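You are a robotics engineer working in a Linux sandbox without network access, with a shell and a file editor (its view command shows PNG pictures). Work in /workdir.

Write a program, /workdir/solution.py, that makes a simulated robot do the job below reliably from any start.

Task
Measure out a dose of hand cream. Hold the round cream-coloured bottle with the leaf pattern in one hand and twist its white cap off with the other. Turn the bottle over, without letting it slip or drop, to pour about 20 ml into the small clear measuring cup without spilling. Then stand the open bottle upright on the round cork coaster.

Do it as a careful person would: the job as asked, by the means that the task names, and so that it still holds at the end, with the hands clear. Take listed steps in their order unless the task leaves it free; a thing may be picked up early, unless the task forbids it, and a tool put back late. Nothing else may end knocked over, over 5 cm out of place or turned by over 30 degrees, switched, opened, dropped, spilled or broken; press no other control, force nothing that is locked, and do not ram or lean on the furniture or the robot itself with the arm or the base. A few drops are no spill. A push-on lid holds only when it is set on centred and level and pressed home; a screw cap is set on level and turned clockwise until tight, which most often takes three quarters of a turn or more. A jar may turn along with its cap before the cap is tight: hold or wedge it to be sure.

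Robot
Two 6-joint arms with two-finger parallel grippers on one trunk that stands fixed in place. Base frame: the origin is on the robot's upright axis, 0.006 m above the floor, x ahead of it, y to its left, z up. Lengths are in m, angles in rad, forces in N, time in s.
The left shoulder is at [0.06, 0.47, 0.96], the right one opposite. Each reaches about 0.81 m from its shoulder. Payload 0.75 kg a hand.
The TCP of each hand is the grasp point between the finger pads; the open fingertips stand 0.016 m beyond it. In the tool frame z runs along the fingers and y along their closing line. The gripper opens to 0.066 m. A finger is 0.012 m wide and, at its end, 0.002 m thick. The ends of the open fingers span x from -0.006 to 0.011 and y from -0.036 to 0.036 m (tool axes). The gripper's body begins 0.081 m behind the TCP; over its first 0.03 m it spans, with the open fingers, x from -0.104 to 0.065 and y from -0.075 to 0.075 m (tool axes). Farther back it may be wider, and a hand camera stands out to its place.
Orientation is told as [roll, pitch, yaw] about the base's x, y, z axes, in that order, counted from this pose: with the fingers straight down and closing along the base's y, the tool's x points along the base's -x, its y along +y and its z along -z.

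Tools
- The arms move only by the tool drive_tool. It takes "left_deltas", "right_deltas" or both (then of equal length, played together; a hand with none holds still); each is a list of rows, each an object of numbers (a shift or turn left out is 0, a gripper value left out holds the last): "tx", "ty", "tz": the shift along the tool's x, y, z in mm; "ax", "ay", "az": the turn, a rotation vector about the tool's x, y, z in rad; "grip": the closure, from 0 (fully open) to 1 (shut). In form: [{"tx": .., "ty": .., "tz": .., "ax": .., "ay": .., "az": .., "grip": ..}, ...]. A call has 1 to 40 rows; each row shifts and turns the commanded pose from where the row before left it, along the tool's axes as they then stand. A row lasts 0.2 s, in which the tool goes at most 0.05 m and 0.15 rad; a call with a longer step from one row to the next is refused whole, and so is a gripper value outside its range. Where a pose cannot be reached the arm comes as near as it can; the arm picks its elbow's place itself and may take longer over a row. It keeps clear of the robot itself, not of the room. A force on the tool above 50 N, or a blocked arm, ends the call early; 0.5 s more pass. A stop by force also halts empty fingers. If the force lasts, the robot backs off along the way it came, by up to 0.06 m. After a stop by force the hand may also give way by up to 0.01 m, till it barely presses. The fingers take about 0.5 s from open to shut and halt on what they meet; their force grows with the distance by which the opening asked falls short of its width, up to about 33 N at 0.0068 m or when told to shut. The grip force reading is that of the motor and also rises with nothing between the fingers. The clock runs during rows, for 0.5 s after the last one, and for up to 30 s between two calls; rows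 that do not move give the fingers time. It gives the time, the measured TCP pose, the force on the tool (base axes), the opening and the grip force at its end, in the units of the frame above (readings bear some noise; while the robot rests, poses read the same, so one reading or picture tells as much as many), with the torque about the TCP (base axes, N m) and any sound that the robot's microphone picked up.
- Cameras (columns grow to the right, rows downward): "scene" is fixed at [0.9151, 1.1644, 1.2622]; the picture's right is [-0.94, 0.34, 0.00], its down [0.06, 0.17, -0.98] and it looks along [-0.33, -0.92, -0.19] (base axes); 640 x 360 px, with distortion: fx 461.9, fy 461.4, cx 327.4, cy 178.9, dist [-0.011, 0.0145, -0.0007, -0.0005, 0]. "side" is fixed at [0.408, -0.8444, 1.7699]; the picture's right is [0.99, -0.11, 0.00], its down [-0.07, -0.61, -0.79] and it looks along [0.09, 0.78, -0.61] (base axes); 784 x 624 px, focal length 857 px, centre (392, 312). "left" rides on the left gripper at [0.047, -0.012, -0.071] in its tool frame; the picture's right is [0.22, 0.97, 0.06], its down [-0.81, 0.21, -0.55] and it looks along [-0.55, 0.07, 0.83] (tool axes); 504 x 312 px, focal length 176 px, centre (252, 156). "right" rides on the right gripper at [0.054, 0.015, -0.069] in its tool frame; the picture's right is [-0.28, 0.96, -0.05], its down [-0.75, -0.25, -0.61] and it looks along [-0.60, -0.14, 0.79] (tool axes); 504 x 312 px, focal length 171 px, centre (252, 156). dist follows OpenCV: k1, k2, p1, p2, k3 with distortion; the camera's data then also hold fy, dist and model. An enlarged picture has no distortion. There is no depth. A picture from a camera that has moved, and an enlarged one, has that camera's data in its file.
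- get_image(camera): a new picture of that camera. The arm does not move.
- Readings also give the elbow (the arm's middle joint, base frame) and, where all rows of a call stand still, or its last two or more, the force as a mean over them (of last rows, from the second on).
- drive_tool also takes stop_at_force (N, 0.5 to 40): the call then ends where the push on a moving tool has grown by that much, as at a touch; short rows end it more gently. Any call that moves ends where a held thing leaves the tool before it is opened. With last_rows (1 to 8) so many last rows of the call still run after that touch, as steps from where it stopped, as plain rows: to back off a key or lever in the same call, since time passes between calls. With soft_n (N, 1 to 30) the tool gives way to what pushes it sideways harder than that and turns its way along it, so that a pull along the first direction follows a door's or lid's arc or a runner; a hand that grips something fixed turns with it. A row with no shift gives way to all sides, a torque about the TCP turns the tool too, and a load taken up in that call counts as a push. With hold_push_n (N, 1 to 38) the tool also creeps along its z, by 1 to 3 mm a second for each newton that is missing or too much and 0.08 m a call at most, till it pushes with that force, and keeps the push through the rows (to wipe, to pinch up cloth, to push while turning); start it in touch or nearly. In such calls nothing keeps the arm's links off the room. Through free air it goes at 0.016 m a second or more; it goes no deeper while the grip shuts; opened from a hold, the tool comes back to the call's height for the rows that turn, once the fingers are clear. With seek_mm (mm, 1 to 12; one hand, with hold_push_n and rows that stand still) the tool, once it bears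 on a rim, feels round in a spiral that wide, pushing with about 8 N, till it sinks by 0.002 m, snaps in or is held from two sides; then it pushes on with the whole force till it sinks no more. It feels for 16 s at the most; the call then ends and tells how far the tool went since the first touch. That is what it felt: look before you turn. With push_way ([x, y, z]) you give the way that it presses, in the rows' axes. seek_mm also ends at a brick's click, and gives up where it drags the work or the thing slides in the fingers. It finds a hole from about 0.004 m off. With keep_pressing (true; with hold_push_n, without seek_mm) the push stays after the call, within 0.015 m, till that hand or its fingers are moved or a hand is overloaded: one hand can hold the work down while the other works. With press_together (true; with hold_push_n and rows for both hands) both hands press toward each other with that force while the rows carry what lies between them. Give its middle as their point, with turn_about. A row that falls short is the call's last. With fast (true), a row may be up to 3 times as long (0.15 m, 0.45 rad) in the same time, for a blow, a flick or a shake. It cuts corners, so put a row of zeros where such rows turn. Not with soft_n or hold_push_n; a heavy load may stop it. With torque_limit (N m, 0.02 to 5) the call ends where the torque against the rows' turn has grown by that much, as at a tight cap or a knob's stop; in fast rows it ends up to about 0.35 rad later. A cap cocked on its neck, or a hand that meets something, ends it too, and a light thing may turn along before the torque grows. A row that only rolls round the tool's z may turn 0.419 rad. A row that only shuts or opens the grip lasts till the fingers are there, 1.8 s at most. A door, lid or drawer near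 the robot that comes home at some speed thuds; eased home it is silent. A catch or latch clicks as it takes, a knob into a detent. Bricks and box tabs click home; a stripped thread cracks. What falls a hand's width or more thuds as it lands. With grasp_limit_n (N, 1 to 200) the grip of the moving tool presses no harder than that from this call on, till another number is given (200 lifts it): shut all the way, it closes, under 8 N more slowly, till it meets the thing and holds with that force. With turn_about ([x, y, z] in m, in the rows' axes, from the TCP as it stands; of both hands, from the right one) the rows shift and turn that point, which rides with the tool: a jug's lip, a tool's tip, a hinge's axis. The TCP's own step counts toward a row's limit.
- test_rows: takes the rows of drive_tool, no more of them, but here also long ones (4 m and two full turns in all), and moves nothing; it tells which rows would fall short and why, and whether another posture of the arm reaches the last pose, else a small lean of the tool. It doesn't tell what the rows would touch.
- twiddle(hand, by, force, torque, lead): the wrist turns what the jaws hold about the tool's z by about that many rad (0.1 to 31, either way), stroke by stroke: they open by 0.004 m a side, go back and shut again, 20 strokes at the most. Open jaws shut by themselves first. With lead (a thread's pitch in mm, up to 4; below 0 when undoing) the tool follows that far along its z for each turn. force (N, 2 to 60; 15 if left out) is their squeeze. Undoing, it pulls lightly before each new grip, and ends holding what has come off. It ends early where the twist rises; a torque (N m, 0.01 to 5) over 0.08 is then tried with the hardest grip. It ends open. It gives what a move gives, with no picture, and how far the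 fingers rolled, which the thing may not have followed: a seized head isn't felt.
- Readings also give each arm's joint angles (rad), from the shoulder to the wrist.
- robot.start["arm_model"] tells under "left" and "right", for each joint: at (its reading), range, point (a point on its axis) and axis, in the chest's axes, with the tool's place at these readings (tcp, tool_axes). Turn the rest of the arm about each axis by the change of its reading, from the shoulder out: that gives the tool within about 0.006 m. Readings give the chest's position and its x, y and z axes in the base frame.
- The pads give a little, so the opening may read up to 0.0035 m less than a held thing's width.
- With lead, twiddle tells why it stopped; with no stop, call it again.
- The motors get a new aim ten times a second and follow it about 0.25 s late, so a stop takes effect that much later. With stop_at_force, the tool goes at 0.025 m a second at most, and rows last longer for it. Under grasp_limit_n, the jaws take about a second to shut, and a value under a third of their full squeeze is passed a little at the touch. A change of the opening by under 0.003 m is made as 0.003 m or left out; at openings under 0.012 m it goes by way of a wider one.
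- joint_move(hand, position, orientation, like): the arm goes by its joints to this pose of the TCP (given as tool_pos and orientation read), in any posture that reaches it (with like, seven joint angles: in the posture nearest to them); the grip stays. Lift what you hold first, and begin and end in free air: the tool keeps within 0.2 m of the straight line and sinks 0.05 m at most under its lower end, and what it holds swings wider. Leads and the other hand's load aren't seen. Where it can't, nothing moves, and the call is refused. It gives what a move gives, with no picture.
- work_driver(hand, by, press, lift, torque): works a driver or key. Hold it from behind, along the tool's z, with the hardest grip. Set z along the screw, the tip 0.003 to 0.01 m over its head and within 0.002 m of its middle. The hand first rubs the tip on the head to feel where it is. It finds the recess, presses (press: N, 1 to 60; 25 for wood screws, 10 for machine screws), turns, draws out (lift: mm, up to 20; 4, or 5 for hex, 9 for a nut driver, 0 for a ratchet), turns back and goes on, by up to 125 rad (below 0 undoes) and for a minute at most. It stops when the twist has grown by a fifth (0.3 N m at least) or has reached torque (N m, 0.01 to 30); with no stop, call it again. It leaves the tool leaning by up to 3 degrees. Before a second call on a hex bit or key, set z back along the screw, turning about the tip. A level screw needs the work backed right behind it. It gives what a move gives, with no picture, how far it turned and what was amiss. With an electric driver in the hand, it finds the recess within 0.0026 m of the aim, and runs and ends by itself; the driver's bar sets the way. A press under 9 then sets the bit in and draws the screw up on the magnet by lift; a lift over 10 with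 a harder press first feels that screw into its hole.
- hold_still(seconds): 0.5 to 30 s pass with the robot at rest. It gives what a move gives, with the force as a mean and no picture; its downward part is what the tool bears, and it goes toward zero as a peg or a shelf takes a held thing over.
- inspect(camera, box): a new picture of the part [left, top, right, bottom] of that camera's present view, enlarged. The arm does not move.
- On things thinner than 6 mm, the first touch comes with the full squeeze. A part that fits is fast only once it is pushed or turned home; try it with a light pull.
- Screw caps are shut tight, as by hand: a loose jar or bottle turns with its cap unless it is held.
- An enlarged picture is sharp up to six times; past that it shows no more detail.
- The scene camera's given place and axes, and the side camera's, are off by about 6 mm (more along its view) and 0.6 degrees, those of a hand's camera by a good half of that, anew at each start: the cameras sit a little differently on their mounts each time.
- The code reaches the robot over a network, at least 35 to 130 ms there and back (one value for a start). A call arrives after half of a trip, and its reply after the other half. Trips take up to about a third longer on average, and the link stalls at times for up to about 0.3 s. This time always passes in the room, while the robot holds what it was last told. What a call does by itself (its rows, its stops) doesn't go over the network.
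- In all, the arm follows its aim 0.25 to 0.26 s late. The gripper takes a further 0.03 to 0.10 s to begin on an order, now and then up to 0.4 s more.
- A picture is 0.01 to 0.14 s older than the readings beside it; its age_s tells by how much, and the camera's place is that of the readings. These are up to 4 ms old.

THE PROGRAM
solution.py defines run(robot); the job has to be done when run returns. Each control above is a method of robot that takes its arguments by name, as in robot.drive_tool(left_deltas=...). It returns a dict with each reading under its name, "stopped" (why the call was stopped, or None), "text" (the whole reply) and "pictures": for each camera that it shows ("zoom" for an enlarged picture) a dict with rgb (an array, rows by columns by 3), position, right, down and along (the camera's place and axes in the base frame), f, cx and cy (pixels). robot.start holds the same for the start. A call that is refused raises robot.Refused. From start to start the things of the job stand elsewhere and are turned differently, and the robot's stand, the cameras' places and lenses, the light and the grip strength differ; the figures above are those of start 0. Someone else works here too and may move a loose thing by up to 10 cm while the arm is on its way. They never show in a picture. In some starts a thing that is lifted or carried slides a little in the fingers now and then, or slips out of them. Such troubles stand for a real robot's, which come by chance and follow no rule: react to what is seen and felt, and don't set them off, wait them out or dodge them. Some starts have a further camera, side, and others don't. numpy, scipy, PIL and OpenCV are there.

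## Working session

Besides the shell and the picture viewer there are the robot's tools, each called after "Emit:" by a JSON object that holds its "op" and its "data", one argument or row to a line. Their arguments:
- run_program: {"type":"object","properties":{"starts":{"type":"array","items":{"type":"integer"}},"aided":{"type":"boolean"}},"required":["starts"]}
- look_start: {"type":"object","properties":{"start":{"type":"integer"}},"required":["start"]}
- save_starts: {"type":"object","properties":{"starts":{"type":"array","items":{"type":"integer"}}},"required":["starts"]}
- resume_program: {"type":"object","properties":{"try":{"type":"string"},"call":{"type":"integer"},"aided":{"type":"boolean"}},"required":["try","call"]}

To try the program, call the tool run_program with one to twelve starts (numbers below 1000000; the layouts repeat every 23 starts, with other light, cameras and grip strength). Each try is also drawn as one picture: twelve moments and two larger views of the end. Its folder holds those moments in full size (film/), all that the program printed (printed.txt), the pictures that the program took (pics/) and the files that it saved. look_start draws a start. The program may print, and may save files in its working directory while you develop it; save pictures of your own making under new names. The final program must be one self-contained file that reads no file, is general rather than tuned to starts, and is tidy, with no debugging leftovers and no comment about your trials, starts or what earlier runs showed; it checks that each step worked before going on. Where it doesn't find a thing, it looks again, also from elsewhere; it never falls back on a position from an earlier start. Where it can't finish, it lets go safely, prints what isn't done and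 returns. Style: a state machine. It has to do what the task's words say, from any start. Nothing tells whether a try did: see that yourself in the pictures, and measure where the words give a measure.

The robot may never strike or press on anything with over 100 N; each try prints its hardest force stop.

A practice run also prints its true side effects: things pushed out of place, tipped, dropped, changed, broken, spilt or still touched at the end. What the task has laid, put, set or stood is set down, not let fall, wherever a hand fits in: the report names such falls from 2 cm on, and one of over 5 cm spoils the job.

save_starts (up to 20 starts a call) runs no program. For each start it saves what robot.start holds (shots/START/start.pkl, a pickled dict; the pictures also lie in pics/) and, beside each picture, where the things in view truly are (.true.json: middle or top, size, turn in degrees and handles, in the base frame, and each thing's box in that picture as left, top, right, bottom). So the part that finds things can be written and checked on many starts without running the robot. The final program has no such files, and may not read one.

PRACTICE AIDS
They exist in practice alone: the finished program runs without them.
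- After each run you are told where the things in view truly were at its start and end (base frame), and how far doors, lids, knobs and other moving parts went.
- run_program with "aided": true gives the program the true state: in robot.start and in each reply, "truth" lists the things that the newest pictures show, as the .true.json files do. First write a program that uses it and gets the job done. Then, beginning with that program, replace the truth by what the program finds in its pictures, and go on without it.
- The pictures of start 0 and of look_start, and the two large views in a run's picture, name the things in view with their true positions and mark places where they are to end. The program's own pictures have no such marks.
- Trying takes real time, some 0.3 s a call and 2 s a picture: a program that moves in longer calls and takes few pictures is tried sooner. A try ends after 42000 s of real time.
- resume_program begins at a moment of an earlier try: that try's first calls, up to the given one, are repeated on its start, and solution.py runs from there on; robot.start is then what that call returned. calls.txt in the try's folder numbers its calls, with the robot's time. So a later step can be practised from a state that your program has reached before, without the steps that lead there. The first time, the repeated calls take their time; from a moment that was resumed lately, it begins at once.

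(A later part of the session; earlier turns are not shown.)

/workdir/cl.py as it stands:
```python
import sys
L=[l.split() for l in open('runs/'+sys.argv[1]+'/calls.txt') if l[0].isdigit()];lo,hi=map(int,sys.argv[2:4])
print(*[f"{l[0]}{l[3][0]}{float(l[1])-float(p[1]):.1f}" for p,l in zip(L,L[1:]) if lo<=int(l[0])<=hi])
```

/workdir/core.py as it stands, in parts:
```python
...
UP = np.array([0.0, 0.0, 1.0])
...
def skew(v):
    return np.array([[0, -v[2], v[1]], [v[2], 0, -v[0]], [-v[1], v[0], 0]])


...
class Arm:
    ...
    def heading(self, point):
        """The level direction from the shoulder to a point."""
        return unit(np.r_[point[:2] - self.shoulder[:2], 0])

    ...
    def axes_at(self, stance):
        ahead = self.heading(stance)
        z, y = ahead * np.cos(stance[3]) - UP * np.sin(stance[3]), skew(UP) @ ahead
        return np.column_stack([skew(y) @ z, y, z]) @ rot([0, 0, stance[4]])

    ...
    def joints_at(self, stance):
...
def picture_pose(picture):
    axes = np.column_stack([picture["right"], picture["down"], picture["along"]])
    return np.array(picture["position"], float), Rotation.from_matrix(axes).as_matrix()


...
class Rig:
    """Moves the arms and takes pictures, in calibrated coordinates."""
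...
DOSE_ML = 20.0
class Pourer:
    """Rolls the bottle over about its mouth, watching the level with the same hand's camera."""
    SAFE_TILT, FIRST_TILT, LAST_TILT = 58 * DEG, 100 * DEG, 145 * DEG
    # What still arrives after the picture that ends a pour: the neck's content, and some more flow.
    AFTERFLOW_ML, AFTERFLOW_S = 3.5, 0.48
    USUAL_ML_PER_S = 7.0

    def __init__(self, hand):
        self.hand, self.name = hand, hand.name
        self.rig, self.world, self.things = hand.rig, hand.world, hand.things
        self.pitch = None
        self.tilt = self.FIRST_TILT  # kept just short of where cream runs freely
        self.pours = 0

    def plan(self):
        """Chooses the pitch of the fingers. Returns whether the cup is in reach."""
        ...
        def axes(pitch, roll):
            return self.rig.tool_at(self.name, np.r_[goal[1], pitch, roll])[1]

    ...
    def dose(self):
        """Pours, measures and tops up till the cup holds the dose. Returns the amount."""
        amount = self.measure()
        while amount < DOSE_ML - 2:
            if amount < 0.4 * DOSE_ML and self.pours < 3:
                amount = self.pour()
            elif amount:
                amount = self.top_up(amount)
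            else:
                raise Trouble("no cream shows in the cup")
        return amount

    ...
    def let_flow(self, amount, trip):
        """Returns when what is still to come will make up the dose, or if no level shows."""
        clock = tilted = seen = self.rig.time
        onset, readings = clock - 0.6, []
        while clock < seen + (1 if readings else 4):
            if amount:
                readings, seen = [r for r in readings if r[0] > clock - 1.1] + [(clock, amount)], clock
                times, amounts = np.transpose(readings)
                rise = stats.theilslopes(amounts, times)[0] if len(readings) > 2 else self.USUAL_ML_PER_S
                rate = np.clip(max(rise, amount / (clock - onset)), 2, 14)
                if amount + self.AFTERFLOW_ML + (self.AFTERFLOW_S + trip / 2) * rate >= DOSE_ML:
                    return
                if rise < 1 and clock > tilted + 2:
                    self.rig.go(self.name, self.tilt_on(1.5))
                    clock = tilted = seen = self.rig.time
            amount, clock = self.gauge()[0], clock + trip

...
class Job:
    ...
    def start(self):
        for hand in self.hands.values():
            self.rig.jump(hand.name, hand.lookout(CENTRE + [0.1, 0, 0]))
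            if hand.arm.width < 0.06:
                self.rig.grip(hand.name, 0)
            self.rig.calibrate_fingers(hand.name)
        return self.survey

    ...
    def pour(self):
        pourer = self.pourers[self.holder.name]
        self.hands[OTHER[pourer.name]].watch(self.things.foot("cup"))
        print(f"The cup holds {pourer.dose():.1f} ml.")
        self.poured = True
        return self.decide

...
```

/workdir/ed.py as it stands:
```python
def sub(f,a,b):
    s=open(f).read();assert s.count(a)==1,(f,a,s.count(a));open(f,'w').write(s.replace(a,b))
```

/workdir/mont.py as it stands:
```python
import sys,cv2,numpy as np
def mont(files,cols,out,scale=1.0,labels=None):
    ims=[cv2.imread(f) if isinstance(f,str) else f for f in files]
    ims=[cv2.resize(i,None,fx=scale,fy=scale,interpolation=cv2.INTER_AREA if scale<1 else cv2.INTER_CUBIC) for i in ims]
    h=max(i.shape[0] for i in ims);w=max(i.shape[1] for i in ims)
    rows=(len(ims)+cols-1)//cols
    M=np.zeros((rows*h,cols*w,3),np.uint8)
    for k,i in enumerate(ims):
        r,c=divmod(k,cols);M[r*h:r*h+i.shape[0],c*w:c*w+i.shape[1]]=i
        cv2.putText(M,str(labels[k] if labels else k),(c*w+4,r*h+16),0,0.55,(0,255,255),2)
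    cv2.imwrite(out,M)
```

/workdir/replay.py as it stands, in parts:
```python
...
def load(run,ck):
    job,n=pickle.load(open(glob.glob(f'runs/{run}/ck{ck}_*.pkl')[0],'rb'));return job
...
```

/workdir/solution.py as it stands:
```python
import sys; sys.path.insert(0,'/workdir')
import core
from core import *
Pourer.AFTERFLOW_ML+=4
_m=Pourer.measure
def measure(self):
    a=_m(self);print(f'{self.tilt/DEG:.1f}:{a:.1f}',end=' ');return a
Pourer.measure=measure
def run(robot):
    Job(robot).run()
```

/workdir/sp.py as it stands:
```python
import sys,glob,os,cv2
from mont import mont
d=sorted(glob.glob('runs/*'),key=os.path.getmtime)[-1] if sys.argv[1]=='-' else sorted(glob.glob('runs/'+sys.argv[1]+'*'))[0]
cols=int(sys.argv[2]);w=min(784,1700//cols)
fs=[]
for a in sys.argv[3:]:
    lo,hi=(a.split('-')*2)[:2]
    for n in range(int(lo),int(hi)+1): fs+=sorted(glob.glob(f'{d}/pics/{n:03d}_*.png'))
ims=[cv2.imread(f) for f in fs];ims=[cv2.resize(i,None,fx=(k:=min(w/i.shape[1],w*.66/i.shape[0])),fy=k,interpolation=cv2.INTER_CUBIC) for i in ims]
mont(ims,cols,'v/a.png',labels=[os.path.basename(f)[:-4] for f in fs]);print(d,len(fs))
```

Emit:
{"op": "run_program", "data": {
  "starts": [50321,1030,1029,1024,1031,1022,7919,1014],
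  "aided": true
}}

```text
start 50321: the program ran to its end; ended at 228 s after 216 calls; force stops 0; side effects: none; picture: runs/038_start50321/film.png
truly, at the start (base frame, m): hand cream bottle middle [0.672, -0.086, 0.971], turned -173.0 degrees; measuring cup middle [0.592, -0.113, 0.915], turned -158.0 degrees; cork coaster middle [0.518, 0.101, 0.889], turned 41.0 degrees; rechargeable lantern middle [0.542, 0.562, 1.002], turned -117.0 degrees; lantern switch middle [0.498, 0.584, 0.922], turned to -7.0 degrees (shut -7.0, open 7.0); lid middle [0.672, -0.086, 1.05], turned -173.0 degrees; lantern dock middle [0.649, 0.444, 0.897], turned -91.0 degrees
truly, at the end (base frame, m): hand cream bottle middle [0.518, 0.103, 0.976], turned -153.0 degrees; measuring cup middle [0.592, -0.113, 0.915], turned -158.0 degrees; cork coaster middle [0.519, 0.102, 0.889], turned 41.0 degrees; lid middle [0.436, 0.181, 0.895], turned 27.0 degrees
truly, parts that move: lantern switch turns from -7 (shut) to 7 (open) degrees: -7 at the start, -7 to -7 on the way, -7 at the end; second sideboard drawer slides from 0 (shut) to 288 (open) mm: 0 at the start, 0 to 0 on the way, 0 at the end; third sideboard drawer slides from 0 (shut) to 288 (open) mm: 0 at the start, 0 to 0 on the way, 0 at the end; first sideboard drawer slides from 0 (shut) to 288 (open) mm: 0 at the start, 0 to 0 on the way, 0 at the end
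100.0:0.0 107.9:15.8 107.9:16.4 109.1:16.4 110.3:19.4 The cup holds 19.4 ml.

start 1030: the program ran to its end; ended at 183 s after 201 calls; force stops 0; side effects: none; picture: runs/038_start1030/film.png
truly, at the start (base frame, m): hand cream bottle middle [0.5, 0.299, 0.973], turned 134.0 degrees; measuring cup middle [0.722, 0.143, 0.916], turned 85.0 degrees; cork coaster middle [0.681, 0.333, 0.891], turned -63.0 degrees; lid middle [0.5, 0.299, 1.052], turned 134.0 degrees; ceiling fan dial middle [0.305, -0.725, 1.259], turned to -0.0 degrees (shut 0.0, open 120.0); table lamp switch middle [0.571, -0.445, 0.981], slid to -0.0 (shut 0.0, open 0.002); table lamp middle [0.65, -0.418, 1.099], turned -72.0 degrees
truly, at the end (base frame, m): hand cream bottle middle [0.682, 0.332, 0.978], turned 142.0 degrees; measuring cup middle [0.722, 0.143, 0.916], turned 85.0 degrees; cork coaster middle [0.684, 0.333, 0.891], turned -63.0 degrees; lid middle [0.467, -0.154, 0.897], turned -108.0 degrees; table lamp switch middle [0.571, -0.445, 0.981], slid to -0.0 (shut 0.0, open 0.002)
truly, parts that move: ceiling fan dial turns from 0 (shut) to 120 (open) degrees: -0 at the start, -0 to -0 on the way, -0 at the end; table lamp switch slides from 0 (shut) to 2 (open) mm: -0 at the start, -0 to -0 on the way, -0 at the end; radio volume knob turns from 0 (shut) to 270 (open) degrees: 0 at the start, 0 to 0 on the way, 0 at the end; second sideboard drawer slides from 0 (shut) to 288 (open) mm: 0 at the start, 0 to 0 on the way, 0 at the end; third sideboard drawer slides from 0 (shut) to 288 (open) mm: 0 at the start, 0 to 0 on the way, 0 at the end; radio tuning knob turns from 0 (shut) to 270 (open) degrees: 0 at the start, 0 to 0 on the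 way, 0 at the end; fourth sideboard drawer slides from 0 (shut) to 288 (open) mm: -0 at the start, -0 to -0 on the way, -0 at the end
100.0:0.0 117.8:16.3 117.8:20.4 The cup holds 20.4 ml.

start 1029: the program ran to its end; ended at 189 s after 187 calls; force stops 0; side effects: none; picture: runs/038_start1029/film.png
truly, at the start (base frame, m): hand cream bottle middle [0.602, -0.06, 0.965], turned 95.0 degrees; measuring cup middle [0.485, -0.261, 0.909], turned -2.0 degrees; cork coaster middle [0.703, 0.121, 0.884], turned -83.0 degrees; lid middle [0.602, -0.06, 1.045], turned 95.0 degrees; lantern switch middle [0.545, 0.623, 0.917], turned to -7.0 degrees (shut -7.0, open 7.0); rechargeable lantern middle [0.589, 0.646, 0.996], turned -63.0 degrees
truly, at the end (base frame, m): hand cream bottle middle [0.699, 0.116, 0.97], turned 120.0 degrees; measuring cup middle [0.485, -0.261, 0.909], turned -2.0 degrees; cork coaster middle [0.705, 0.122, 0.884], turned -84.0 degrees; lid middle [0.457, 0.157, 0.889], turned -71.0 degrees
truly, parts that move: lantern switch turns from -7 (shut) to 7 (open) degrees: -7 at the start, -7 to -7 on the way, -7 at the end; second sideboard drawer slides from 0 (shut) to 288 (open) mm: 0 at the start, 0 to 0 on the way, 0 at the end; third sideboard drawer slides from 0 (shut) to 288 (open) mm: 0 at the start, 0 to 0 on the way, 0 at the end; first sideboard drawer slides from 0 (shut) to 288 (open) mm: 0 at the start, 0 to 0 on the way, 0 at the end; radio volume knob turns from 0 (shut) to 270 (open) degrees: 0 at the start, 0 to 0 on the way, 0 at the end; radio tuning knob turns from 0 (shut) to 270 (open) degrees: 0 at the start, 0 to 0 on the way, 0 at the end
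100.0:0.0 113.3:18.7 The cup holds 18.7 ml.

start 1024: the program ran to its end; ended at 202 s after 193 calls; force stops 0; side effects: none; picture: runs/038_start1024/film.png
truly, at the start (base frame, m): hand cream bottle middle [0.504, 0.0, 0.966], turned -103.0 degrees; measuring cup middle [0.627, -0.029, 0.91], turned 42.0 degrees; cork coaster middle [0.582, 0.266, 0.884], turned 153.0 degrees; lid middle [0.504, 0.0, 1.045], turned -103.0 degrees
truly, at the end (base frame, m): hand cream bottle middle [0.582, 0.266, 0.971], turned -78.0 degrees; measuring cup middle [0.627, -0.029, 0.91], turned 42.0 degrees; cork coaster middle [0.582, 0.266, 0.884], turned 153.0 degrees; lid middle [0.438, -0.161, 0.89], turned 42.0 degrees
truly, parts that move: second sideboard drawer slides from 0 (shut) to 288 (open) mm: 0 at the start, 0 to 0 on the way, 0 at the end; third sideboard drawer slides from 0 (shut) to 288 (open) mm: 0 at the start, 0 to 0 on the way, 0 at the end; first sideboard drawer slides from 0 (shut) to 288 (open) mm: 0 at the start, 0 to 0 on the way, 0 at the end
100.0:0.0 114.2:15.4 114.2:16.8 114.9:18.4 The cup holds 18.4 ml.

start 1031: the program ran to its end; ended at 176 s after 197 calls; force stops 0; side effects: none; picture: runs/038_start1031/film.png
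truly, at the start (base frame, m): hand cream bottle middle [0.414, -0.102, 0.956], turned -154.0 degrees; measuring cup middle [0.548, -0.217, 0.9], turned 120.0 degrees; cork coaster middle [0.68, -0.053, 0.874], turned -170.0 degrees; lid middle [0.414, -0.102, 1.035], turned -154.0 degrees; lantern switch middle [0.525, 0.507, 0.907], turned to -7.0 degrees (shut -7.0, open 7.0); rechargeable lantern middle [0.569, 0.528, 0.987], turned -64.0 degrees
truly, at the end (base frame, m): hand cream bottle middle [0.681, -0.05, 0.961], turned -165.0 degrees; measuring cup middle [0.548, -0.217, 0.9], turned 120.0 degrees; cork coaster middle [0.682, -0.052, 0.874], turned -170.0 degrees; lid middle [0.447, 0.156, 0.88], turned 32.0 degrees
truly, parts that move: lantern switch turns from -7 (shut) to 7 (open) degrees: -7 at the start, -7 to -7 on the way, -7 at the end; second sideboard drawer slides from 0 (shut) to 288 (open) mm: 0 at the start, 0 to 0 on the way, 0 at the end; third sideboard drawer slides from 0 (shut) to 288 (open) mm: 0 at the start, 0 to 0 on the way, 0 at the end; first sideboard drawer slides from 0 (shut) to 288 (open) mm: 0 at the start, 0 to 0 on the way, 0 at the end
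100.0:0.0 113.3:17.5 113.3:19.6 The cup holds 19.6 ml.

start 1022: the program ran to its end; ended at 202 s after 219 calls; force stops 0; side effects: none; picture: runs/038_start1022/film.png
truly, at the start (base frame, m): hand cream bottle middle [0.613, -0.099, 0.955], turned 132.0 degrees; measuring cup middle [0.58, -0.368, 0.898], turned -69.0 degrees; cork coaster middle [0.521, 0.116, 0.873], turned 141.0 degrees; rechargeable lantern middle [0.523, 0.533, 0.986], turned -131.0 degrees; lantern switch middle [0.486, 0.565, 0.906], turned to -7.0 degrees (shut -7.0, open 7.0); lid middle [0.613, -0.099, 1.034], turned 132.0 degrees
truly, at the end (base frame, m): hand cream bottle middle [0.52, 0.117, 0.959], turned 151.0 degrees; measuring cup middle [0.58, -0.368, 0.898], turned -69.0 degrees; cork coaster middle [0.521, 0.117, 0.873], turned 141.0 degrees; lid middle [0.458, 0.219, 0.879], turned -21.0 degrees
truly, parts that move: lantern switch turns from -7 (shut) to 7 (open) degrees: -7 at the start, -7 to -7 on the way, -7 at the end; second sideboard drawer slides from 0 (shut) to 288 (open) mm: 0 at the start, 0 to 0 on the way, 0 at the end; third sideboard drawer slides from 0 (shut) to 288 (open) mm: 0 at the start, 0 to 0 on the way, 0 at the end; first sideboard drawer slides from 0 (shut) to 288 (open) mm: 0 at the start, 0 to 0 on the way, 0 at the end; radio volume knob turns from 0 (shut) to 270 (open) degrees: 0 at the start, 0 to 0 on the way, 0 at the end; radio tuning knob turns from 0 (shut) to 270 (open) degrees: 0 at the start, 0 to 0 on the way, 0 at the end
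100.0:0.0 107.9:12.3 107.9:13.3 109.1:15.1 110.0:16.5 110.8:17.7 111.2:19.3 The cup holds 19.3 ml.

start 7919: the program ran to its end; ended at 169 s after 172 calls; force stops 0; side effects: none; picture: runs/038_start7919/film.png
truly, at the start (base frame, m): hand cream bottle middle [0.434, -0.044, 0.96], turned 22.0 degrees; measuring cup middle [0.741, -0.198, 0.903], turned 148.0 degrees; cork coaster middle [0.545, 0.021, 0.878], turned 15.0 degrees; lid middle [0.434, -0.044, 1.039], turned 22.0 degrees
truly, at the end (base frame, m): hand cream bottle middle [0.547, 0.022, 0.964], turned 19.0 degrees; measuring cup middle [0.741, -0.198, 0.903], turned 148.0 degrees; cork coaster middle [0.548, 0.021, 0.878], turned 15.0 degrees; lid middle [0.432, 0.159, 0.884], turned -156.0 degrees
truly, parts that move: second sideboard drawer slides from 0 (shut) to 288 (open) mm: 0 at the start, 0 to 0 on the way, 0 at the end; third sideboard drawer slides from 0 (shut) to 288 (open) mm: 0 at the start, 0 to 0 on the way, 0 at the end; lantern switch turns from -7 (shut) to 7 (open) degrees: -7 at the start, -7 to -7 on the way, -7 at the end; first sideboard drawer slides from 0 (shut) to 288 (open) mm: 0 at the start, 0 to 0 on the way, 0 at the end; radio volume knob turns from 0 (shut) to 270 (open) degrees: 0 at the start, 0 to 0 on the way, 0 at the end; radio tuning knob turns from 0 (shut) to 270 (open) degrees: 0 at the start, 0 to 0 on the way, 0 at the end
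100.0:0.0 114.2:18.4 The cup holds 18.4 ml.

start 1014: the program ran to its end; ended at 206 s after 180 calls; force stops 0; side effects: none; picture: runs/038_start1014/film.png
truly, at the start (base frame, m): hand cream bottle middle [0.463, -0.482, 0.963], turned 91.0 degrees; measuring cup middle [0.756, -0.508, 0.906], turned 55.0 degrees; cork coaster middle [0.558, -0.392, 0.881], turned -101.0 degrees; lid middle [0.463, -0.482, 1.042], turned 91.0 degrees; rechargeable lantern middle [0.484, 0.249, 0.994], turned -40.0 degrees; lantern switch middle [0.452, 0.211, 0.914], turned to -7.0 degrees (shut -7.0, open 7.0)
truly, at the end (base frame, m): hand cream bottle middle [0.56, -0.39, 0.967], turned 102.0 degrees; measuring cup middle [0.756, -0.508, 0.906], turned 55.0 degrees; cork coaster middle [0.56, -0.391, 0.881], turned -101.0 degrees; rechargeable lantern middle [0.484, 0.249, 0.994], turned -40.0 degrees
truly, parts that move: lantern switch turns from -7 (shut) to 7 (open) degrees: -7 at the start, -7 to -7 on the way, -7 at the end; second sideboard drawer slides from 0 (shut) to 288 (open) mm: 0 at the start, 0 to 0 on the way, 0 at the end; third sideboard drawer slides from 0 (shut) to 288 (open) mm: 0 at the start, 0 to 0 on the way, 0 at the end; first sideboard drawer slides from 0 (shut) to 288 (open) mm: 0 at the start, 0 to 0 on the way, 0 at the end
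100.0:0.0 110.6:16.3 110.6:17.8 110.9:19.2 The cup holds 19.2 ml.
```

```bash
cd /workdir && python - <<'E'
from ed import sub
f='src/j_pour.py'
sub(f,'''    USUAL_ML_PER_S = 7.0
''','''    USUAL_ML_PER_S = 7.0
    STREAM_ML = DOSE_ML - 1  # the stream is aimed short, as only too little can be put right
''')
sub(f,'(self.AFTERFLOW_S + trip / 2) * rate >= DOSE_ML:','(self.AFTERFLOW_S + trip / 2) * rate >= self.STREAM_ML:')
sub(f,'while amount < DOSE_ML - 2:','while amount < DOSE_ML - 1.5:')
sub('src/k_job.py','''        print(f"The cup holds {pourer.dose():.1f} ml.")
''','''        amount = pourer.dose()
        print(f"The cup holds {amount:.1f} ml" + (", which is too much." if amount > DOSE_ML + 4 else "."))
''')
E
cat src/[a-k]_*.py > core.py; awk 'length>110' core.py; cp core.py solution.py; python fake.py 0 2>&1 | grep "TROU\|UNRE\|Error" | head -5; sed -n '/def dose/,/def top_up/p' solution.py
```

```text
    def dose(self):
        """Pours, measures and tops up till the cup holds the dose. Returns the amount."""
        amount = self.measure()
        while amount < DOSE_ML - 1.5:
            if amount < 0.4 * DOSE_ML and self.pours < 3:
                amount = self.pour()
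            elif amount:
                amount = self.top_up(amount)
            else:
                raise Trouble("no cream shows in the cup")
        return amount

    def pour(self):
        """Pours the dose in one stream. Returns the amount in the cup."""
        self.line_up()
        try:
            self.let_flow(*self.start_flow())
        finally:
            self.cut_off()
            self.tilt = max(self.tilt - 2 * DEG, self.FIRST_TILT)
        self.pours += 1
        return self.measure()

    def start_flow(self):
        """Tilts on slowly till cream runs. Returns the amount seen then, and the time a picture takes.

        Pictures carry no clock, but each step is 0.7 s of motion and two such trips to the robot.
        """
        times, covers, running = [], [], False
        while not running:
            self.rig.go(self.name, self.tilt_on(0.9), spin=0.7)
            amount, covered = self.gauge()
            times.append(self.rig.time)
            covers.append(covered)
            running = amount > 0 or covered > np.median(covers) + 0.025
        trips = np.r_[0.13, (np.diff(times) - 0.7) / 2]
        return amount, max(trips[trips < np.median(trips) + 0.06].mean(), 0.05)

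    def let_flow(self, amount, trip):
        """Returns when what is still to come will make up the dose, or if no level shows."""
        clock = tilted = seen = self.rig.time
        onset, readings = clock - 0.6, []
        while clock < seen + (1 if readings else 4):
            if amount:
                readings, seen = [r for r in readings if r[0] > clock - 1.1] + [(clock, amount)], clock
                times, amounts = np.transpose(readings)
                rise = stats.theilslopes(amounts, times)[0] if len(readings) > 2 else self.USUAL_ML_PER_S
                rate = np.clip(max(rise, amount / (clock - onset)), 2, 14)
                if amount + self.AFTERFLOW_ML + (self.AFTERFLOW_S + trip / 2) * rate >= self.STREAM_ML:
                    return
                if rise < 1 and clock > tilted + 2:
                    self.rig.go(self.name, self.tilt_on(1.5))
                    clock = tilted = seen = self.rig.time
            amount, clock = self.gauge()[0], clock + trip

    def top_up(self, amount):
```

Emit:
{"op": "run_program", "data": {
  "starts": [2300,2301,2302,2303,2304,2305,2306,2307,2308,2309,2310,2311]
}}

```text
start 2300: the simulator could not run this start; take another

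start 2301: the simulator could not run this start; take another

start 2302: the simulator could not run this start; take another

start 2303: the simulator could not run this start; take another

start 2304: the simulator could not run this start; take another

start 2305: the simulator could not run this start; take another

start 2306: the simulator could not run this start; take another

start 2307: the simulator could not run this start; take another

start 2308: the simulator could not run this start; take another

start 2309: the simulator could not run this start; take another

start 2310: the simulator could not run this start; take another

start 2311: the simulator could not run this start; take another
```

```bash
cd /workdir; python -c "import solution; print(solution.run)"; ls -lat runs | head -8; ls runs/*start2300 2>&1 | head; df -h /workdir /tmp | cat; du -sh runs; free -g | head -2
```

```text
<function run at 0x7fa6ba8f56c0>
total 612
drwxr-xr-x   4 agent agent 4096 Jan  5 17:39 039_start2306
drwxr-xr-x 153 agent agent 4096 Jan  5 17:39 .
drwxr-xr-x   4 agent agent 4096 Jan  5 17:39 039_start2309
drwxr-xr-x   4 agent agent 4096 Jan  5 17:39 039_start2302
drwxr-xr-x   4 agent agent 4096 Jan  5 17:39 039_start2303
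drwxr-xr-x   4 agent agent 4096 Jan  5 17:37 039_start2304
drwxr-xr-x   4 agent agent 4096 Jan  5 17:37 039_start2308
pics
printed.txt
solution.py
Filesystem      Size  Used Avail Use% Mounted on
/dev/vda        252G   11G   71G  13% /
/dev/vda        252G   11G   71G  13% /
8.3G	runs
               total        used        free      shared  buff/cache   available
Mem:               3           0           3           0           0           3
```

```bash
cd /workdir && for d in runs/039_* runs/033_start1018; do echo $d $(ls $d | tr '\n' ' ') npics $(ls $d/pics | grep -c png) first $(stat -c %y $d/solution.py | cut -c12-19) last $(ls -t --time-style=full-iso -l $d/pics | sed -n 2p | awk '{print substr($7,1,8),$9}') "|" $(cat $d/printed.txt | tr '\n' ' ' | cut -c1-100); done; for d in runs/036_*; do echo -n "$(stat -c %y $d/solution.py | cut -c12-16)-$(stat -c %y $d/film.png | cut -c12-16) "; done; ps aux --sort=-%cpu | head -4 | cut -c1-160
```

```text
runs/039_start2300 pics printed.txt solution.py npics 89 first 17:36:10 last 00:00:00 000_left.json |
runs/039_start2301 pics printed.txt solution.py npics 110 first 17:36:11 last 00:00:00 000_left.json |
runs/039_start2302 pics printed.txt solution.py npics 72 first 17:39:29 last 00:00:00 000_left.json |
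runs/039_start2303 pics printed.txt solution.py npics 80 first 17:39:04 last 00:00:00 000_left.json |
runs/039_start2304 pics printed.txt solution.py npics 84 first 17:37:46 last 00:00:00 000_left.json |
runs/039_start2305 pics printed.txt solution.py npics 86 first 17:37:45 last 00:00:00 000_left.json |
runs/039_start2306 pics printed.txt solution.py npics 89 first 17:39:32 last 00:00:00 000_left.json |
runs/039_start2307 pics printed.txt solution.py npics 75 first 17:37:20 last 00:00:00 000_left.json |
runs/039_start2308 pics printed.txt solution.py npics 91 first 17:37:46 last 00:00:00 000_left.json |
runs/039_start2309 pics printed.txt solution.py npics 96 first 17:39:30 last 00:00:00 000_left.json |
runs/039_start2310 pics printed.txt solution.py npics 90 first 17:35:39 last 00:00:00 000_left.json |
runs/039_start2311 pics printed.txt solution.py npics 97 first 17:36:10 last 00:00:00 000_left.json |
runs/033_start1018 pics printed.txt solution.py npics 61 first 12:42:02 last 00:00:00 000_left.json |
15:46-00:00 15:44-00:00 15:45-00:00 15:46-00:00 15:45-00:00 15:46-00:00 15:44-00:00 15:45-00:00 15:44-00:00 15:45-00:00 15:44-00:00 15:46-00:00 USER       PID %CPU %MEM    VSZ   RSS TTY      STAT START   TIME COMMAND
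agent    13485  4.1  0.0   6240  3356 ?        S    19:12   0:00 bash /dev/fd/3
root         1  0.3  0.3  66296 13864 ?        S<Ll Jan04   5:56 /process_api --firecracker-init --addr 0.0.0.0:2024 --max-ws-buffer-size 32768 --block-local-co
```

```bash
cd /workdir && for d in runs/039_*; do echo -n "$(ls $d/pics | grep png | tail -1) "; done; echo; for d in runs/033_start101[2-5]; do echo -n "$(ls $d/pics | grep -c png):$(ls $d/pics | grep png | tail -1) "; python - <<E
import pickle
G=pickle.load(open('$d/gauges.pkl','rb'));print('pour pics',G[0][0],G[-1][0])
E
done
```

```text
173_zoom.png 194_zoom.png 144_zoom.png 157_zoom.png 163_zoom.png 170_zoom.png 177_zoom.png 150_zoom.png 172_zoom.png 172_zoom.png 173_zoom.png 187_zoom.png 
103:220_zoom.png pour pics 124 173
117:231_zoom.png pour pics 121 183
100:198_zoom.png pour pics 124 178
139:243_zoom.png pour pics 119 199
```

Emit:
{"op": "run_program", "data": {
  "starts": [2312,2313,2314,2315]
}}

```text
start 2312: the program ran to its end; ended at 182 s after 179 calls; force stops 2, the hardest at 57 N; side effects: none; picture: runs/040_start2312/film.png
truly, at the start (base frame, m): hand cream bottle middle [0.504, 0.0, 0.966], turned -103.0 degrees; measuring cup middle [0.627, -0.029, 0.91], turned 42.0 degrees; cork coaster middle [0.582, 0.266, 0.884], turned 153.0 degrees; lid middle [0.504, 0.0, 1.045], turned -103.0 degrees; table lamp switch middle [0.573, -0.635, 0.974], slid to -0.0 (shut 0.0, open 0.002); table lamp middle [0.631, -0.695, 1.092], turned -136.0 degrees
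truly, at the end (base frame, m): hand cream bottle middle [0.582, 0.266, 0.971], turned -79.0 degrees; measuring cup middle [0.641, -0.02, 0.91], turned 42.0 degrees; cork coaster middle [0.583, 0.266, 0.884], turned 153.0 degrees; lid middle [0.438, -0.164, 0.89], turned 41.0 degrees
truly, parts that move: table lamp switch slides from 0 (shut) to 2 (open) mm: -0 at the start, -0 to -0 on the way, -0 at the end; second sideboard drawer slides from 0 (shut) to 288 (open) mm: 0 at the start, 0 to 0 on the way, 0 at the end; third sideboard drawer slides from 0 (shut) to 288 (open) mm: 0 at the start, 0 to 0 on the way, 0 at the end; lantern switch turns from -7 (shut) to 7 (open) degrees: -7 at the start, -7 to -7 on the way, -7 at the end; first sideboard drawer slides from 0 (shut) to 288 (open) mm: 0 at the start, 0 to 0 on the way, 0 at the end
pour: Trouble('stopped in row 4 (left hand): the force on the tool passed its limit at 50 N (the readings are from after the stop); the commanded pose is now the measured one')
The cup holds 19.9 ml.
stand: Trouble('stopped in row 5 (left hand): the force on the tool passed its limit at 57 N (the readings are from after the stop); the commanded pose is now the measured one')

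start 2313: the program ran to its end; ended at 192 s after 219 calls; force stops 0; side effects: none; picture: runs/040_start2313/film.png
truly, at the start (base frame, m): hand cream bottle middle [0.631, -0.008, 0.966], turned -112.0 degrees; measuring cup middle [0.567, -0.21, 0.909], turned -36.0 degrees; cork coaster middle [0.718, 0.139, 0.884], turned 89.0 degrees; lid middle [0.631, -0.008, 1.045], turned -112.0 degrees
truly, at the end (base frame, m): hand cream bottle middle [0.72, 0.139, 0.97], turned -91.0 degrees; measuring cup middle [0.567, -0.21, 0.909], turned -36.0 degrees; cork coaster middle [0.718, 0.139, 0.884], turned 89.0 degrees; lid middle [0.439, 0.163, 0.89], turned 81.0 degrees
truly, parts that move: second sideboard drawer slides from 0 (shut) to 288 (open) mm: 0 at the start, 0 to 0 on the way, 0 at the end; third sideboard drawer slides from 0 (shut) to 288 (open) mm: 0 at the start, 0 to 0 on the way, 0 at the end; lantern switch turns from -7 (shut) to 7 (open) degrees: -7 at the start, -7 to -7 on the way, -7 at the end; first sideboard drawer slides from 0 (shut) to 288 (open) mm: 0 at the start, 0 to 0 on the way, 0 at the end; radio volume knob turns from 0 (shut) to 270 (open) degrees: 0 at the start, 0 to 0 on the way, 0 at the end
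The cup holds 19.1 ml.

start 2314: the program ran to its end; ended at 232 s after 236 calls; force stops 0; side effects: none; picture: runs/040_start2314/film.png
truly, at the start (base frame, m): hand cream bottle middle [0.444, 0.052, 0.967], turned 113.0 degrees; measuring cup middle [0.569, -0.252, 0.911], turned 91.0 degrees; cork coaster middle [0.674, 0.059, 0.886], turned -161.0 degrees; lid middle [0.444, 0.052, 1.047], turned 113.0 degrees
truly, at the end (base frame, m): hand cream bottle middle [0.674, 0.058, 0.972], turned 122.0 degrees; measuring cup middle [0.569, -0.252, 0.911], turned 91.0 degrees; cork coaster middle [0.675, 0.058, 0.886], turned -161.0 degrees; lid middle [0.463, 0.159, 0.891], turned -62.0 degrees; rechargeable lantern middle [0.493, 0.58, 0.998], turned -53.0 degrees; lantern switch middle [0.454, 0.55, 0.919], turned to -7.0 degrees (shut -7.0, open 7.0)
truly, parts that move: lantern switch turns from -7 (shut) to 7 (open) degrees: -7 at the start, -7 to -7 on the way, -7 at the end; second sideboard drawer slides from 0 (shut) to 288 (open) mm: 0 at the start, 0 to 0 on the way, 0 at the end; third sideboard drawer slides from 0 (shut) to 288 (open) mm: 0 at the start, 0 to 0 on the way, 0 at the end; first sideboard drawer slides from 0 (shut) to 288 (open) mm: 0 at the start, 0 to 0 on the way, 0 at the end; radio volume knob turns from 0 (shut) to 270 (open) degrees: 0 at the start, 0 to 0 on the way, 0 at the end; radio tuning knob turns from 0 (shut) to 270 (open) degrees: 0 at the start, 0 to 0 on the way, 0 at the end
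The cup holds 20.0 ml.
pick_up: Trouble('out of reach')

start 2315: the program ran to its end; ended at 174 s after 173 calls; force stops 0; side effects: none; picture: runs/040_start2315/film.png
truly, at the start (base frame, m): hand cream bottle middle [0.48, -0.175, 0.955], turned -162.0 degrees; measuring cup middle [0.649, -0.356, 0.899], turned -24.0 degrees; cork coaster middle [0.604, 0.063, 0.873], turned -104.0 degrees; lid middle [0.48, -0.175, 1.034], turned -162.0 degrees; lantern switch middle [0.554, 0.567, 0.906], turned to -7.0 degrees (shut -7.0, open 7.0); rechargeable lantern middle [0.601, 0.552, 0.986], turned -108.0 degrees
truly, at the end (base frame, m): hand cream bottle middle [0.607, 0.062, 0.96], turned -152.0 degrees; measuring cup middle [0.649, -0.356, 0.899], turned -24.0 degrees; cork coaster middle [0.606, 0.064, 0.873], turned -104.0 degrees; lid middle [0.462, 0.138, 0.879], turned 33.0 degrees
truly, parts that move: lantern switch turns from -7 (shut) to 7 (open) degrees: -7 at the start, -7 to -7 on the way, -7 at the end; third sideboard drawer slides from 0 (shut) to 288 (open) mm: 0 at the start, 0 to 0 on the way, 0 at the end; second sideboard drawer slides from 0 (shut) to 288 (open) mm: 0 at the start, 0 to 0 on the way, 0 at the end; first sideboard drawer slides from 0 (shut) to 288 (open) mm: 0 at the start, 0 to 0 on the way, 0 at the end; radio volume knob turns from 0 (shut) to 270 (open) degrees: 0 at the start, 0 to 0 on the way, 0 at the end; radio tuning knob turns from 0 (shut) to 270 (open) degrees: 0 at the start, 0 to 0 on the way, 0 at the end
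The cup holds 19.7 ml.
```

View /workdir/runs/040_start2312/film.png

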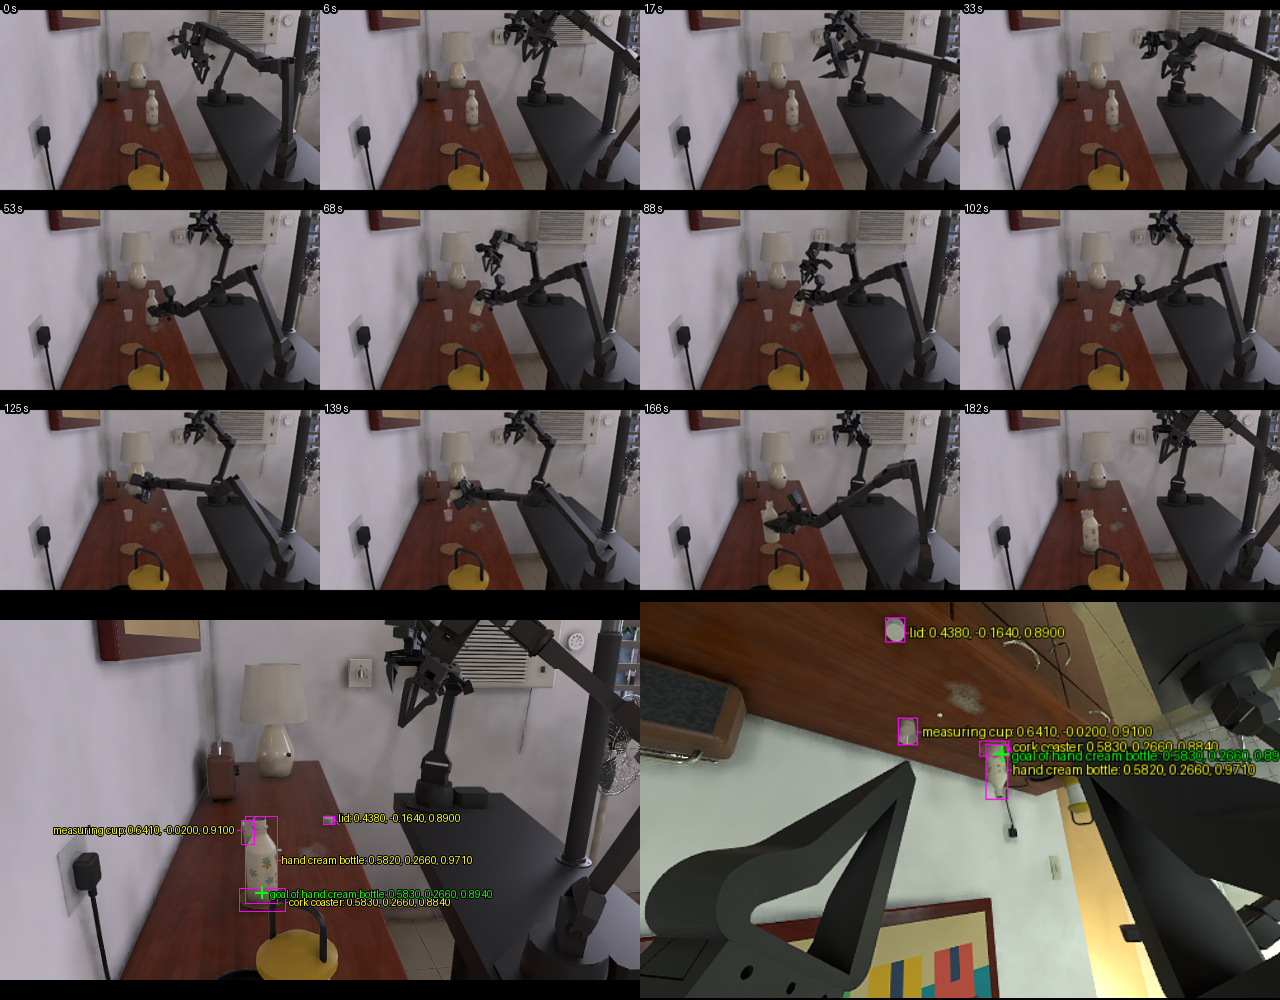

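```bash
cd /workdir; python cl.py 040_start2312 88 179; echo; python cl.py 034_start1024 88 112; grep -v "s \(drive_tool\|inspect\|get_image\|joint_move\)$" runs/040_start2312/calls.txt | cut -c1-200
```

```text
88d1.6 89d1.2 90d1.2 91d1.7 92d5.8 93d3.0 94d4.1 95d1.6 96d1.3 97d2.2 98d2.1 99d1.4 100d4.0 101d3.9 102i0.1 103i0.2 104d1.7 105i0.1 106i0.2 107i0.3 108d2.1 109i0.1 110d1.3 111i0.1 112d0.9 113i0.1 114d0.9 115i0.2 116d0.9 117i0.1 118d0.9 119i0.1 120d0.9 121i0.1 122d0.8 123i0.2 124d0.9 125i0.1 126i0.2 127i0.1 128i0.2 129i0.2 130i0.1 131i0.1 132i0.2 133i0.2 134i0.1 135i0.2 136i0.1 137i0.1 138i0.2 139i0.2 140i0.1 141i0.2 142i0.1 143i0.2 144i0.1 145i0.2 146d1.8 147d1.5 148d4.1 149j0.9 150i0.1 151i0.2 152d4.0 153i0.1 154i0.2 155d1.7 156i0.1 157d1.6 158d3.8 159j0.8 160i0.2 161i0.2 162i0.2 163d3.1 164i0.2 165i0.2 166i0.2 167i0.2 168d1.4 169d1.2 170d1.2 171d1.2 172d1.2 173d2.3 174d2.2 175d3.9 176i0.1 177i0.2 178i0.2 179i0.2

88d2.4 89d1.4 90d1.3 91d1.2 92d1.6 93d5.9 94d3.0 95d4.1 96d1.6 97d1.3 98d2.2 99d2.1 100d1.4 101d4.2 102d3.8 103i0.1 104i0.2 105d1.7 106i0.1 107i0.2 108i0.2 109d1.8 110d0.9 111d2.0 112i0.1
```

Emit:
{"op": "save_starts", "data": {
  "starts": [2312,2314,1016]
}}

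```text
shots/2312: start.pkl, pics/000_scene.true.json, pics/000_right.true.json, pics/000_left.true.json, pics/000_side.true.json
shots/2314: start.pkl, pics/000_scene.true.json, pics/000_right.true.json, pics/000_left.true.json, pics/000_side.true.json
shots/1016: start.pkl, pics/000_scene.true.json, pics/000_right.true.json, pics/000_left.true.json, pics/000_side.true.json
```

```bash
cd /workdir && cat > pc.py <<'E'
import sys,glob,json,numpy as np
run=sys.argv[1];lo,hi=map(int,sys.argv[2:4])
T=[l.split() for l in open(f'runs/{run}/calls.txt') if l[0].isdigit()];T=[l for l in T if l[3] in('inspect','get_image')]
F=[x for x in sorted(glob.glob(f'runs/{run}/pics/*.json')) if not x.split('/')[-1].startswith('000')]
print(len(T),len(F))
for l,x in zip(T,F):
    if lo<=int(l[0])<=hi:p=json.load(open(x));print(l[0],x.split('/')[-1][:3],np.round(p['position'],3),np.round(p['along'],2),end='; ')
E
python pc.py 040_start2312 102 109; python pc.py 040_start2312 145 162
```

```text
107 107
102 120 [ 0.492 -0.028  1.058] [ 0.97 -0.24 -0.08]; 103 121 [ 0.492 -0.028  1.058] [ 0.97 -0.24 -0.08]; 105 123 [ 0.214 -0.328  1.299] [ 0.87  0.39 -0.32]; 106 124 [0.648 0.057 1.953] [-0.25 -0.1  -0.96]; 107 125 [0.477 1.139 1.377] [-0.01 -0.95 -0.3 ]; 109 127 [ 0.493 -0.074  1.045] [ 0.91 -0.24 -0.34]; 107 107
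145 165 [ 0.502 -0.071  1.063] [ 0.88 -0.25 -0.4 ]; 150 171 [ 0.214 -0.328  1.299] [ 0.87  0.39 -0.32]; 151 172 [ 0.214 -0.328  1.299] [ 0.87  0.39 -0.32]; 153 174 [ 0.508 -0.025  1.057] [ 0.97 -0.22 -0.09]; 154 175 [ 0.508 -0.025  1.058] [ 0.97 -0.22 -0.09]; 156 177 [ 0.173 -0.283  1.295] [ 0.71  0.62 -0.34]; 160 182 [ 0.172 -0.283  1.295] [ 0.71  0.62 -0.35]; 161 183 [ 0.172 -0.283  1.295] [ 0.71  0.62 -0.35]; 162 184 [ 0.172 -0.283  1.295] [ 0.71  0.62 -0.35]; 
```

```bash
cd /workdir && python sp.py 040_start2312 5 120 123 124 165 171 174 175 182 183 184 >/dev/null; python - <<'E'
import cv2
i=cv2.imread('/workdir/v/a.png');print(i.shape)
E
```

```text
(448, 1700, 3)
```

View /workdir/v/a.png

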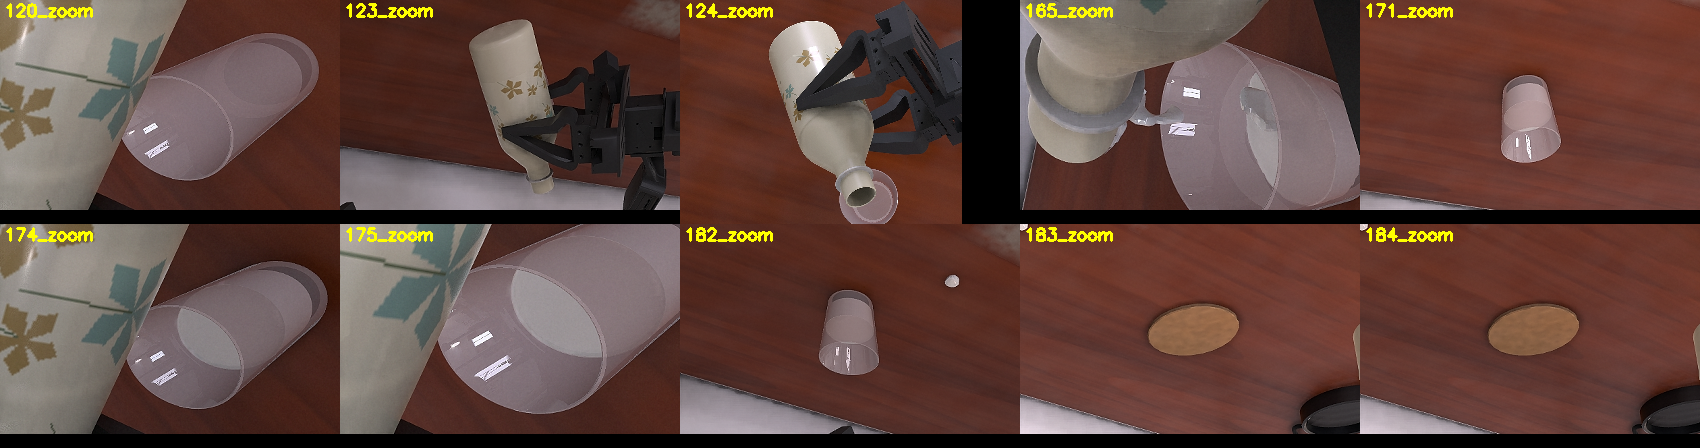

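```bash
cd /workdir && cp core.py final_v2.py && cat > solution.py <<'E'
def run(robot):
    print('\n'.join(l[:330] for l in robot.start["text"].split('\n') if not l.startswith(('right','chest'))))
E
cat > ws.py <<'E'
import sys,glob,json,pickle,numpy as np
from core import *
np.set_printoptions(precision=3,suppress=True,linewidth=200)
st=pickle.load(open('shots/2312/start.pkl','rb'))
class R: start=st
rig=Rig(R);arm=rig.arms['left'];print(arm.limits.T,arm.zero,arm.shoulder,arm.points[0],arm.lengths)
for n in (120,127,165,174):
    p=json.load(open(glob.glob(f'runs/040_start2312/pics/{n}_*.json')[0]))
    (eye,axes),(m,ma)=picture_pose(p),rig.world.mounts['left'];tcp,ta=eye-axes@ma.T@m,axes@ma.T
    pitch=np.arctan2(-ta[2,2],ta[:,2]@arm.heading(tcp));r=arm.axes_at(np.r_[tcp,pitch,0]).T@ta
    s=np.r_[tcp,pitch,np.arctan2(r[1,0],r[0,0])];print(n,s,np.degrees(arm.joints_at(s)),'offplane',np.degrees(ta[:,2]@skew(UP)@arm.heading(tcp)).round(2))
E
python ws.py
```

```text
[[-3.054 -1.815  0.035 -3.054 -1.833 -3.054]
 [ 3.054  1.222  3.107  3.054  2.199  3.054]] [-0.196  0.196 -0.   ] [0.06 0.47 0.96] [0.06  0.47  0.912] [0.306 0.3   0.2  ]
120 [ 0.581 -0.043  1.044  0.353 -1.011] [44.55  42.208 53.411  0.    14.634 57.942] offplane 0.17
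127 [ 0.573 -0.096  1.005  0.16  -1.807] [ 47.779  51.917  49.961   0.     -2.699 103.518] offplane 0.21
165 [ 0.578 -0.094  1.017  0.162 -1.939] [ 47.405  51.745  47.773   0.     -0.22  111.107] offplane -0.01
174 [ 0.598 -0.038  1.042  0.361 -1.007] [43.396 44.777 48.704  0.    17.19  57.68 ] offplane -0.07
```

Emit:
{"op": "resume_program", "data": {
  "try": "040_start2312",
  "call": 147,
  "aided": true
}}

```text
start 2312: the program ran to its end; ended at 145 s after 0 calls; force stops 1, the hardest at 50 N; side effects: cream pump tipped; cream pump is still touched; picture: runs/042_start2312/film.png
truly, at the start (base frame, m): hand cream bottle middle [0.504, 0.0, 0.966], turned -103.0 degrees; measuring cup middle [0.627, -0.029, 0.91], turned 42.0 degrees; cork coaster middle [0.582, 0.266, 0.884], turned 153.0 degrees; lid middle [0.504, 0.0, 1.045], turned -103.0 degrees; table lamp switch middle [0.573, -0.635, 0.974], slid to -0.0 (shut 0.0, open 0.002); table lamp middle [0.631, -0.695, 1.092], turned -136.0 degrees
truly, at the end (base frame, m): hand cream bottle middle [0.588, -0.061, 0.964], turned -70.0 degrees; measuring cup middle [0.629, -0.028, 0.91], turned 41.0 degrees; cork coaster middle [0.582, 0.266, 0.884], turned 153.0 degrees; lid middle [0.438, -0.164, 0.89], turned 41.0 degrees; third sideboard drawer middle [0.553, -0.27, 0.744], slid to 0.0 (shut 0.0, open 0.288); second sideboard drawer middle [0.515, 0.153, 0.744], slid to 0.0 (shut 0.0, open 0.288)
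truly, parts that move: table lamp switch slides from 0 (shut) to 2 (open) mm: -0 at the start, -0 to -0 on the way, -0 at the end; second sideboard drawer slides from 0 (shut) to 288 (open) mm: 0 at the start, 0 to 0 on the way, 0 at the end; third sideboard drawer slides from 0 (shut) to 288 (open) mm: 0 at the start, 0 to 0 on the way, 0 at the end
time_s: 144.9
left_tool_pos: [0.5849, -0.0618, 0.9698]
left_orientation: [-1.148, -0.526, 0.56]
left_contact_force: [8.0, -9.6, 1.0]
left_wrist_torque: [0.26, 0.11, 0.0]
left_gripper_width: 0.055
left_gripper_force: 23.4
left_joint angles: [0.794, 0.873, 0.0, 0.922, -0.03, 0.141, 1.035]
left_elbow: [0.248, 0.2791, 1.1071]
left joints allow a turn about the tool's z of: [4.189, -2.094]
stops so far: 1, the hardest at 50 N
stopped in row 4 (left hand): the force on the tool passed its limit at 50 N (the readings are from after the stop); the commanded pose is now the measured one
```

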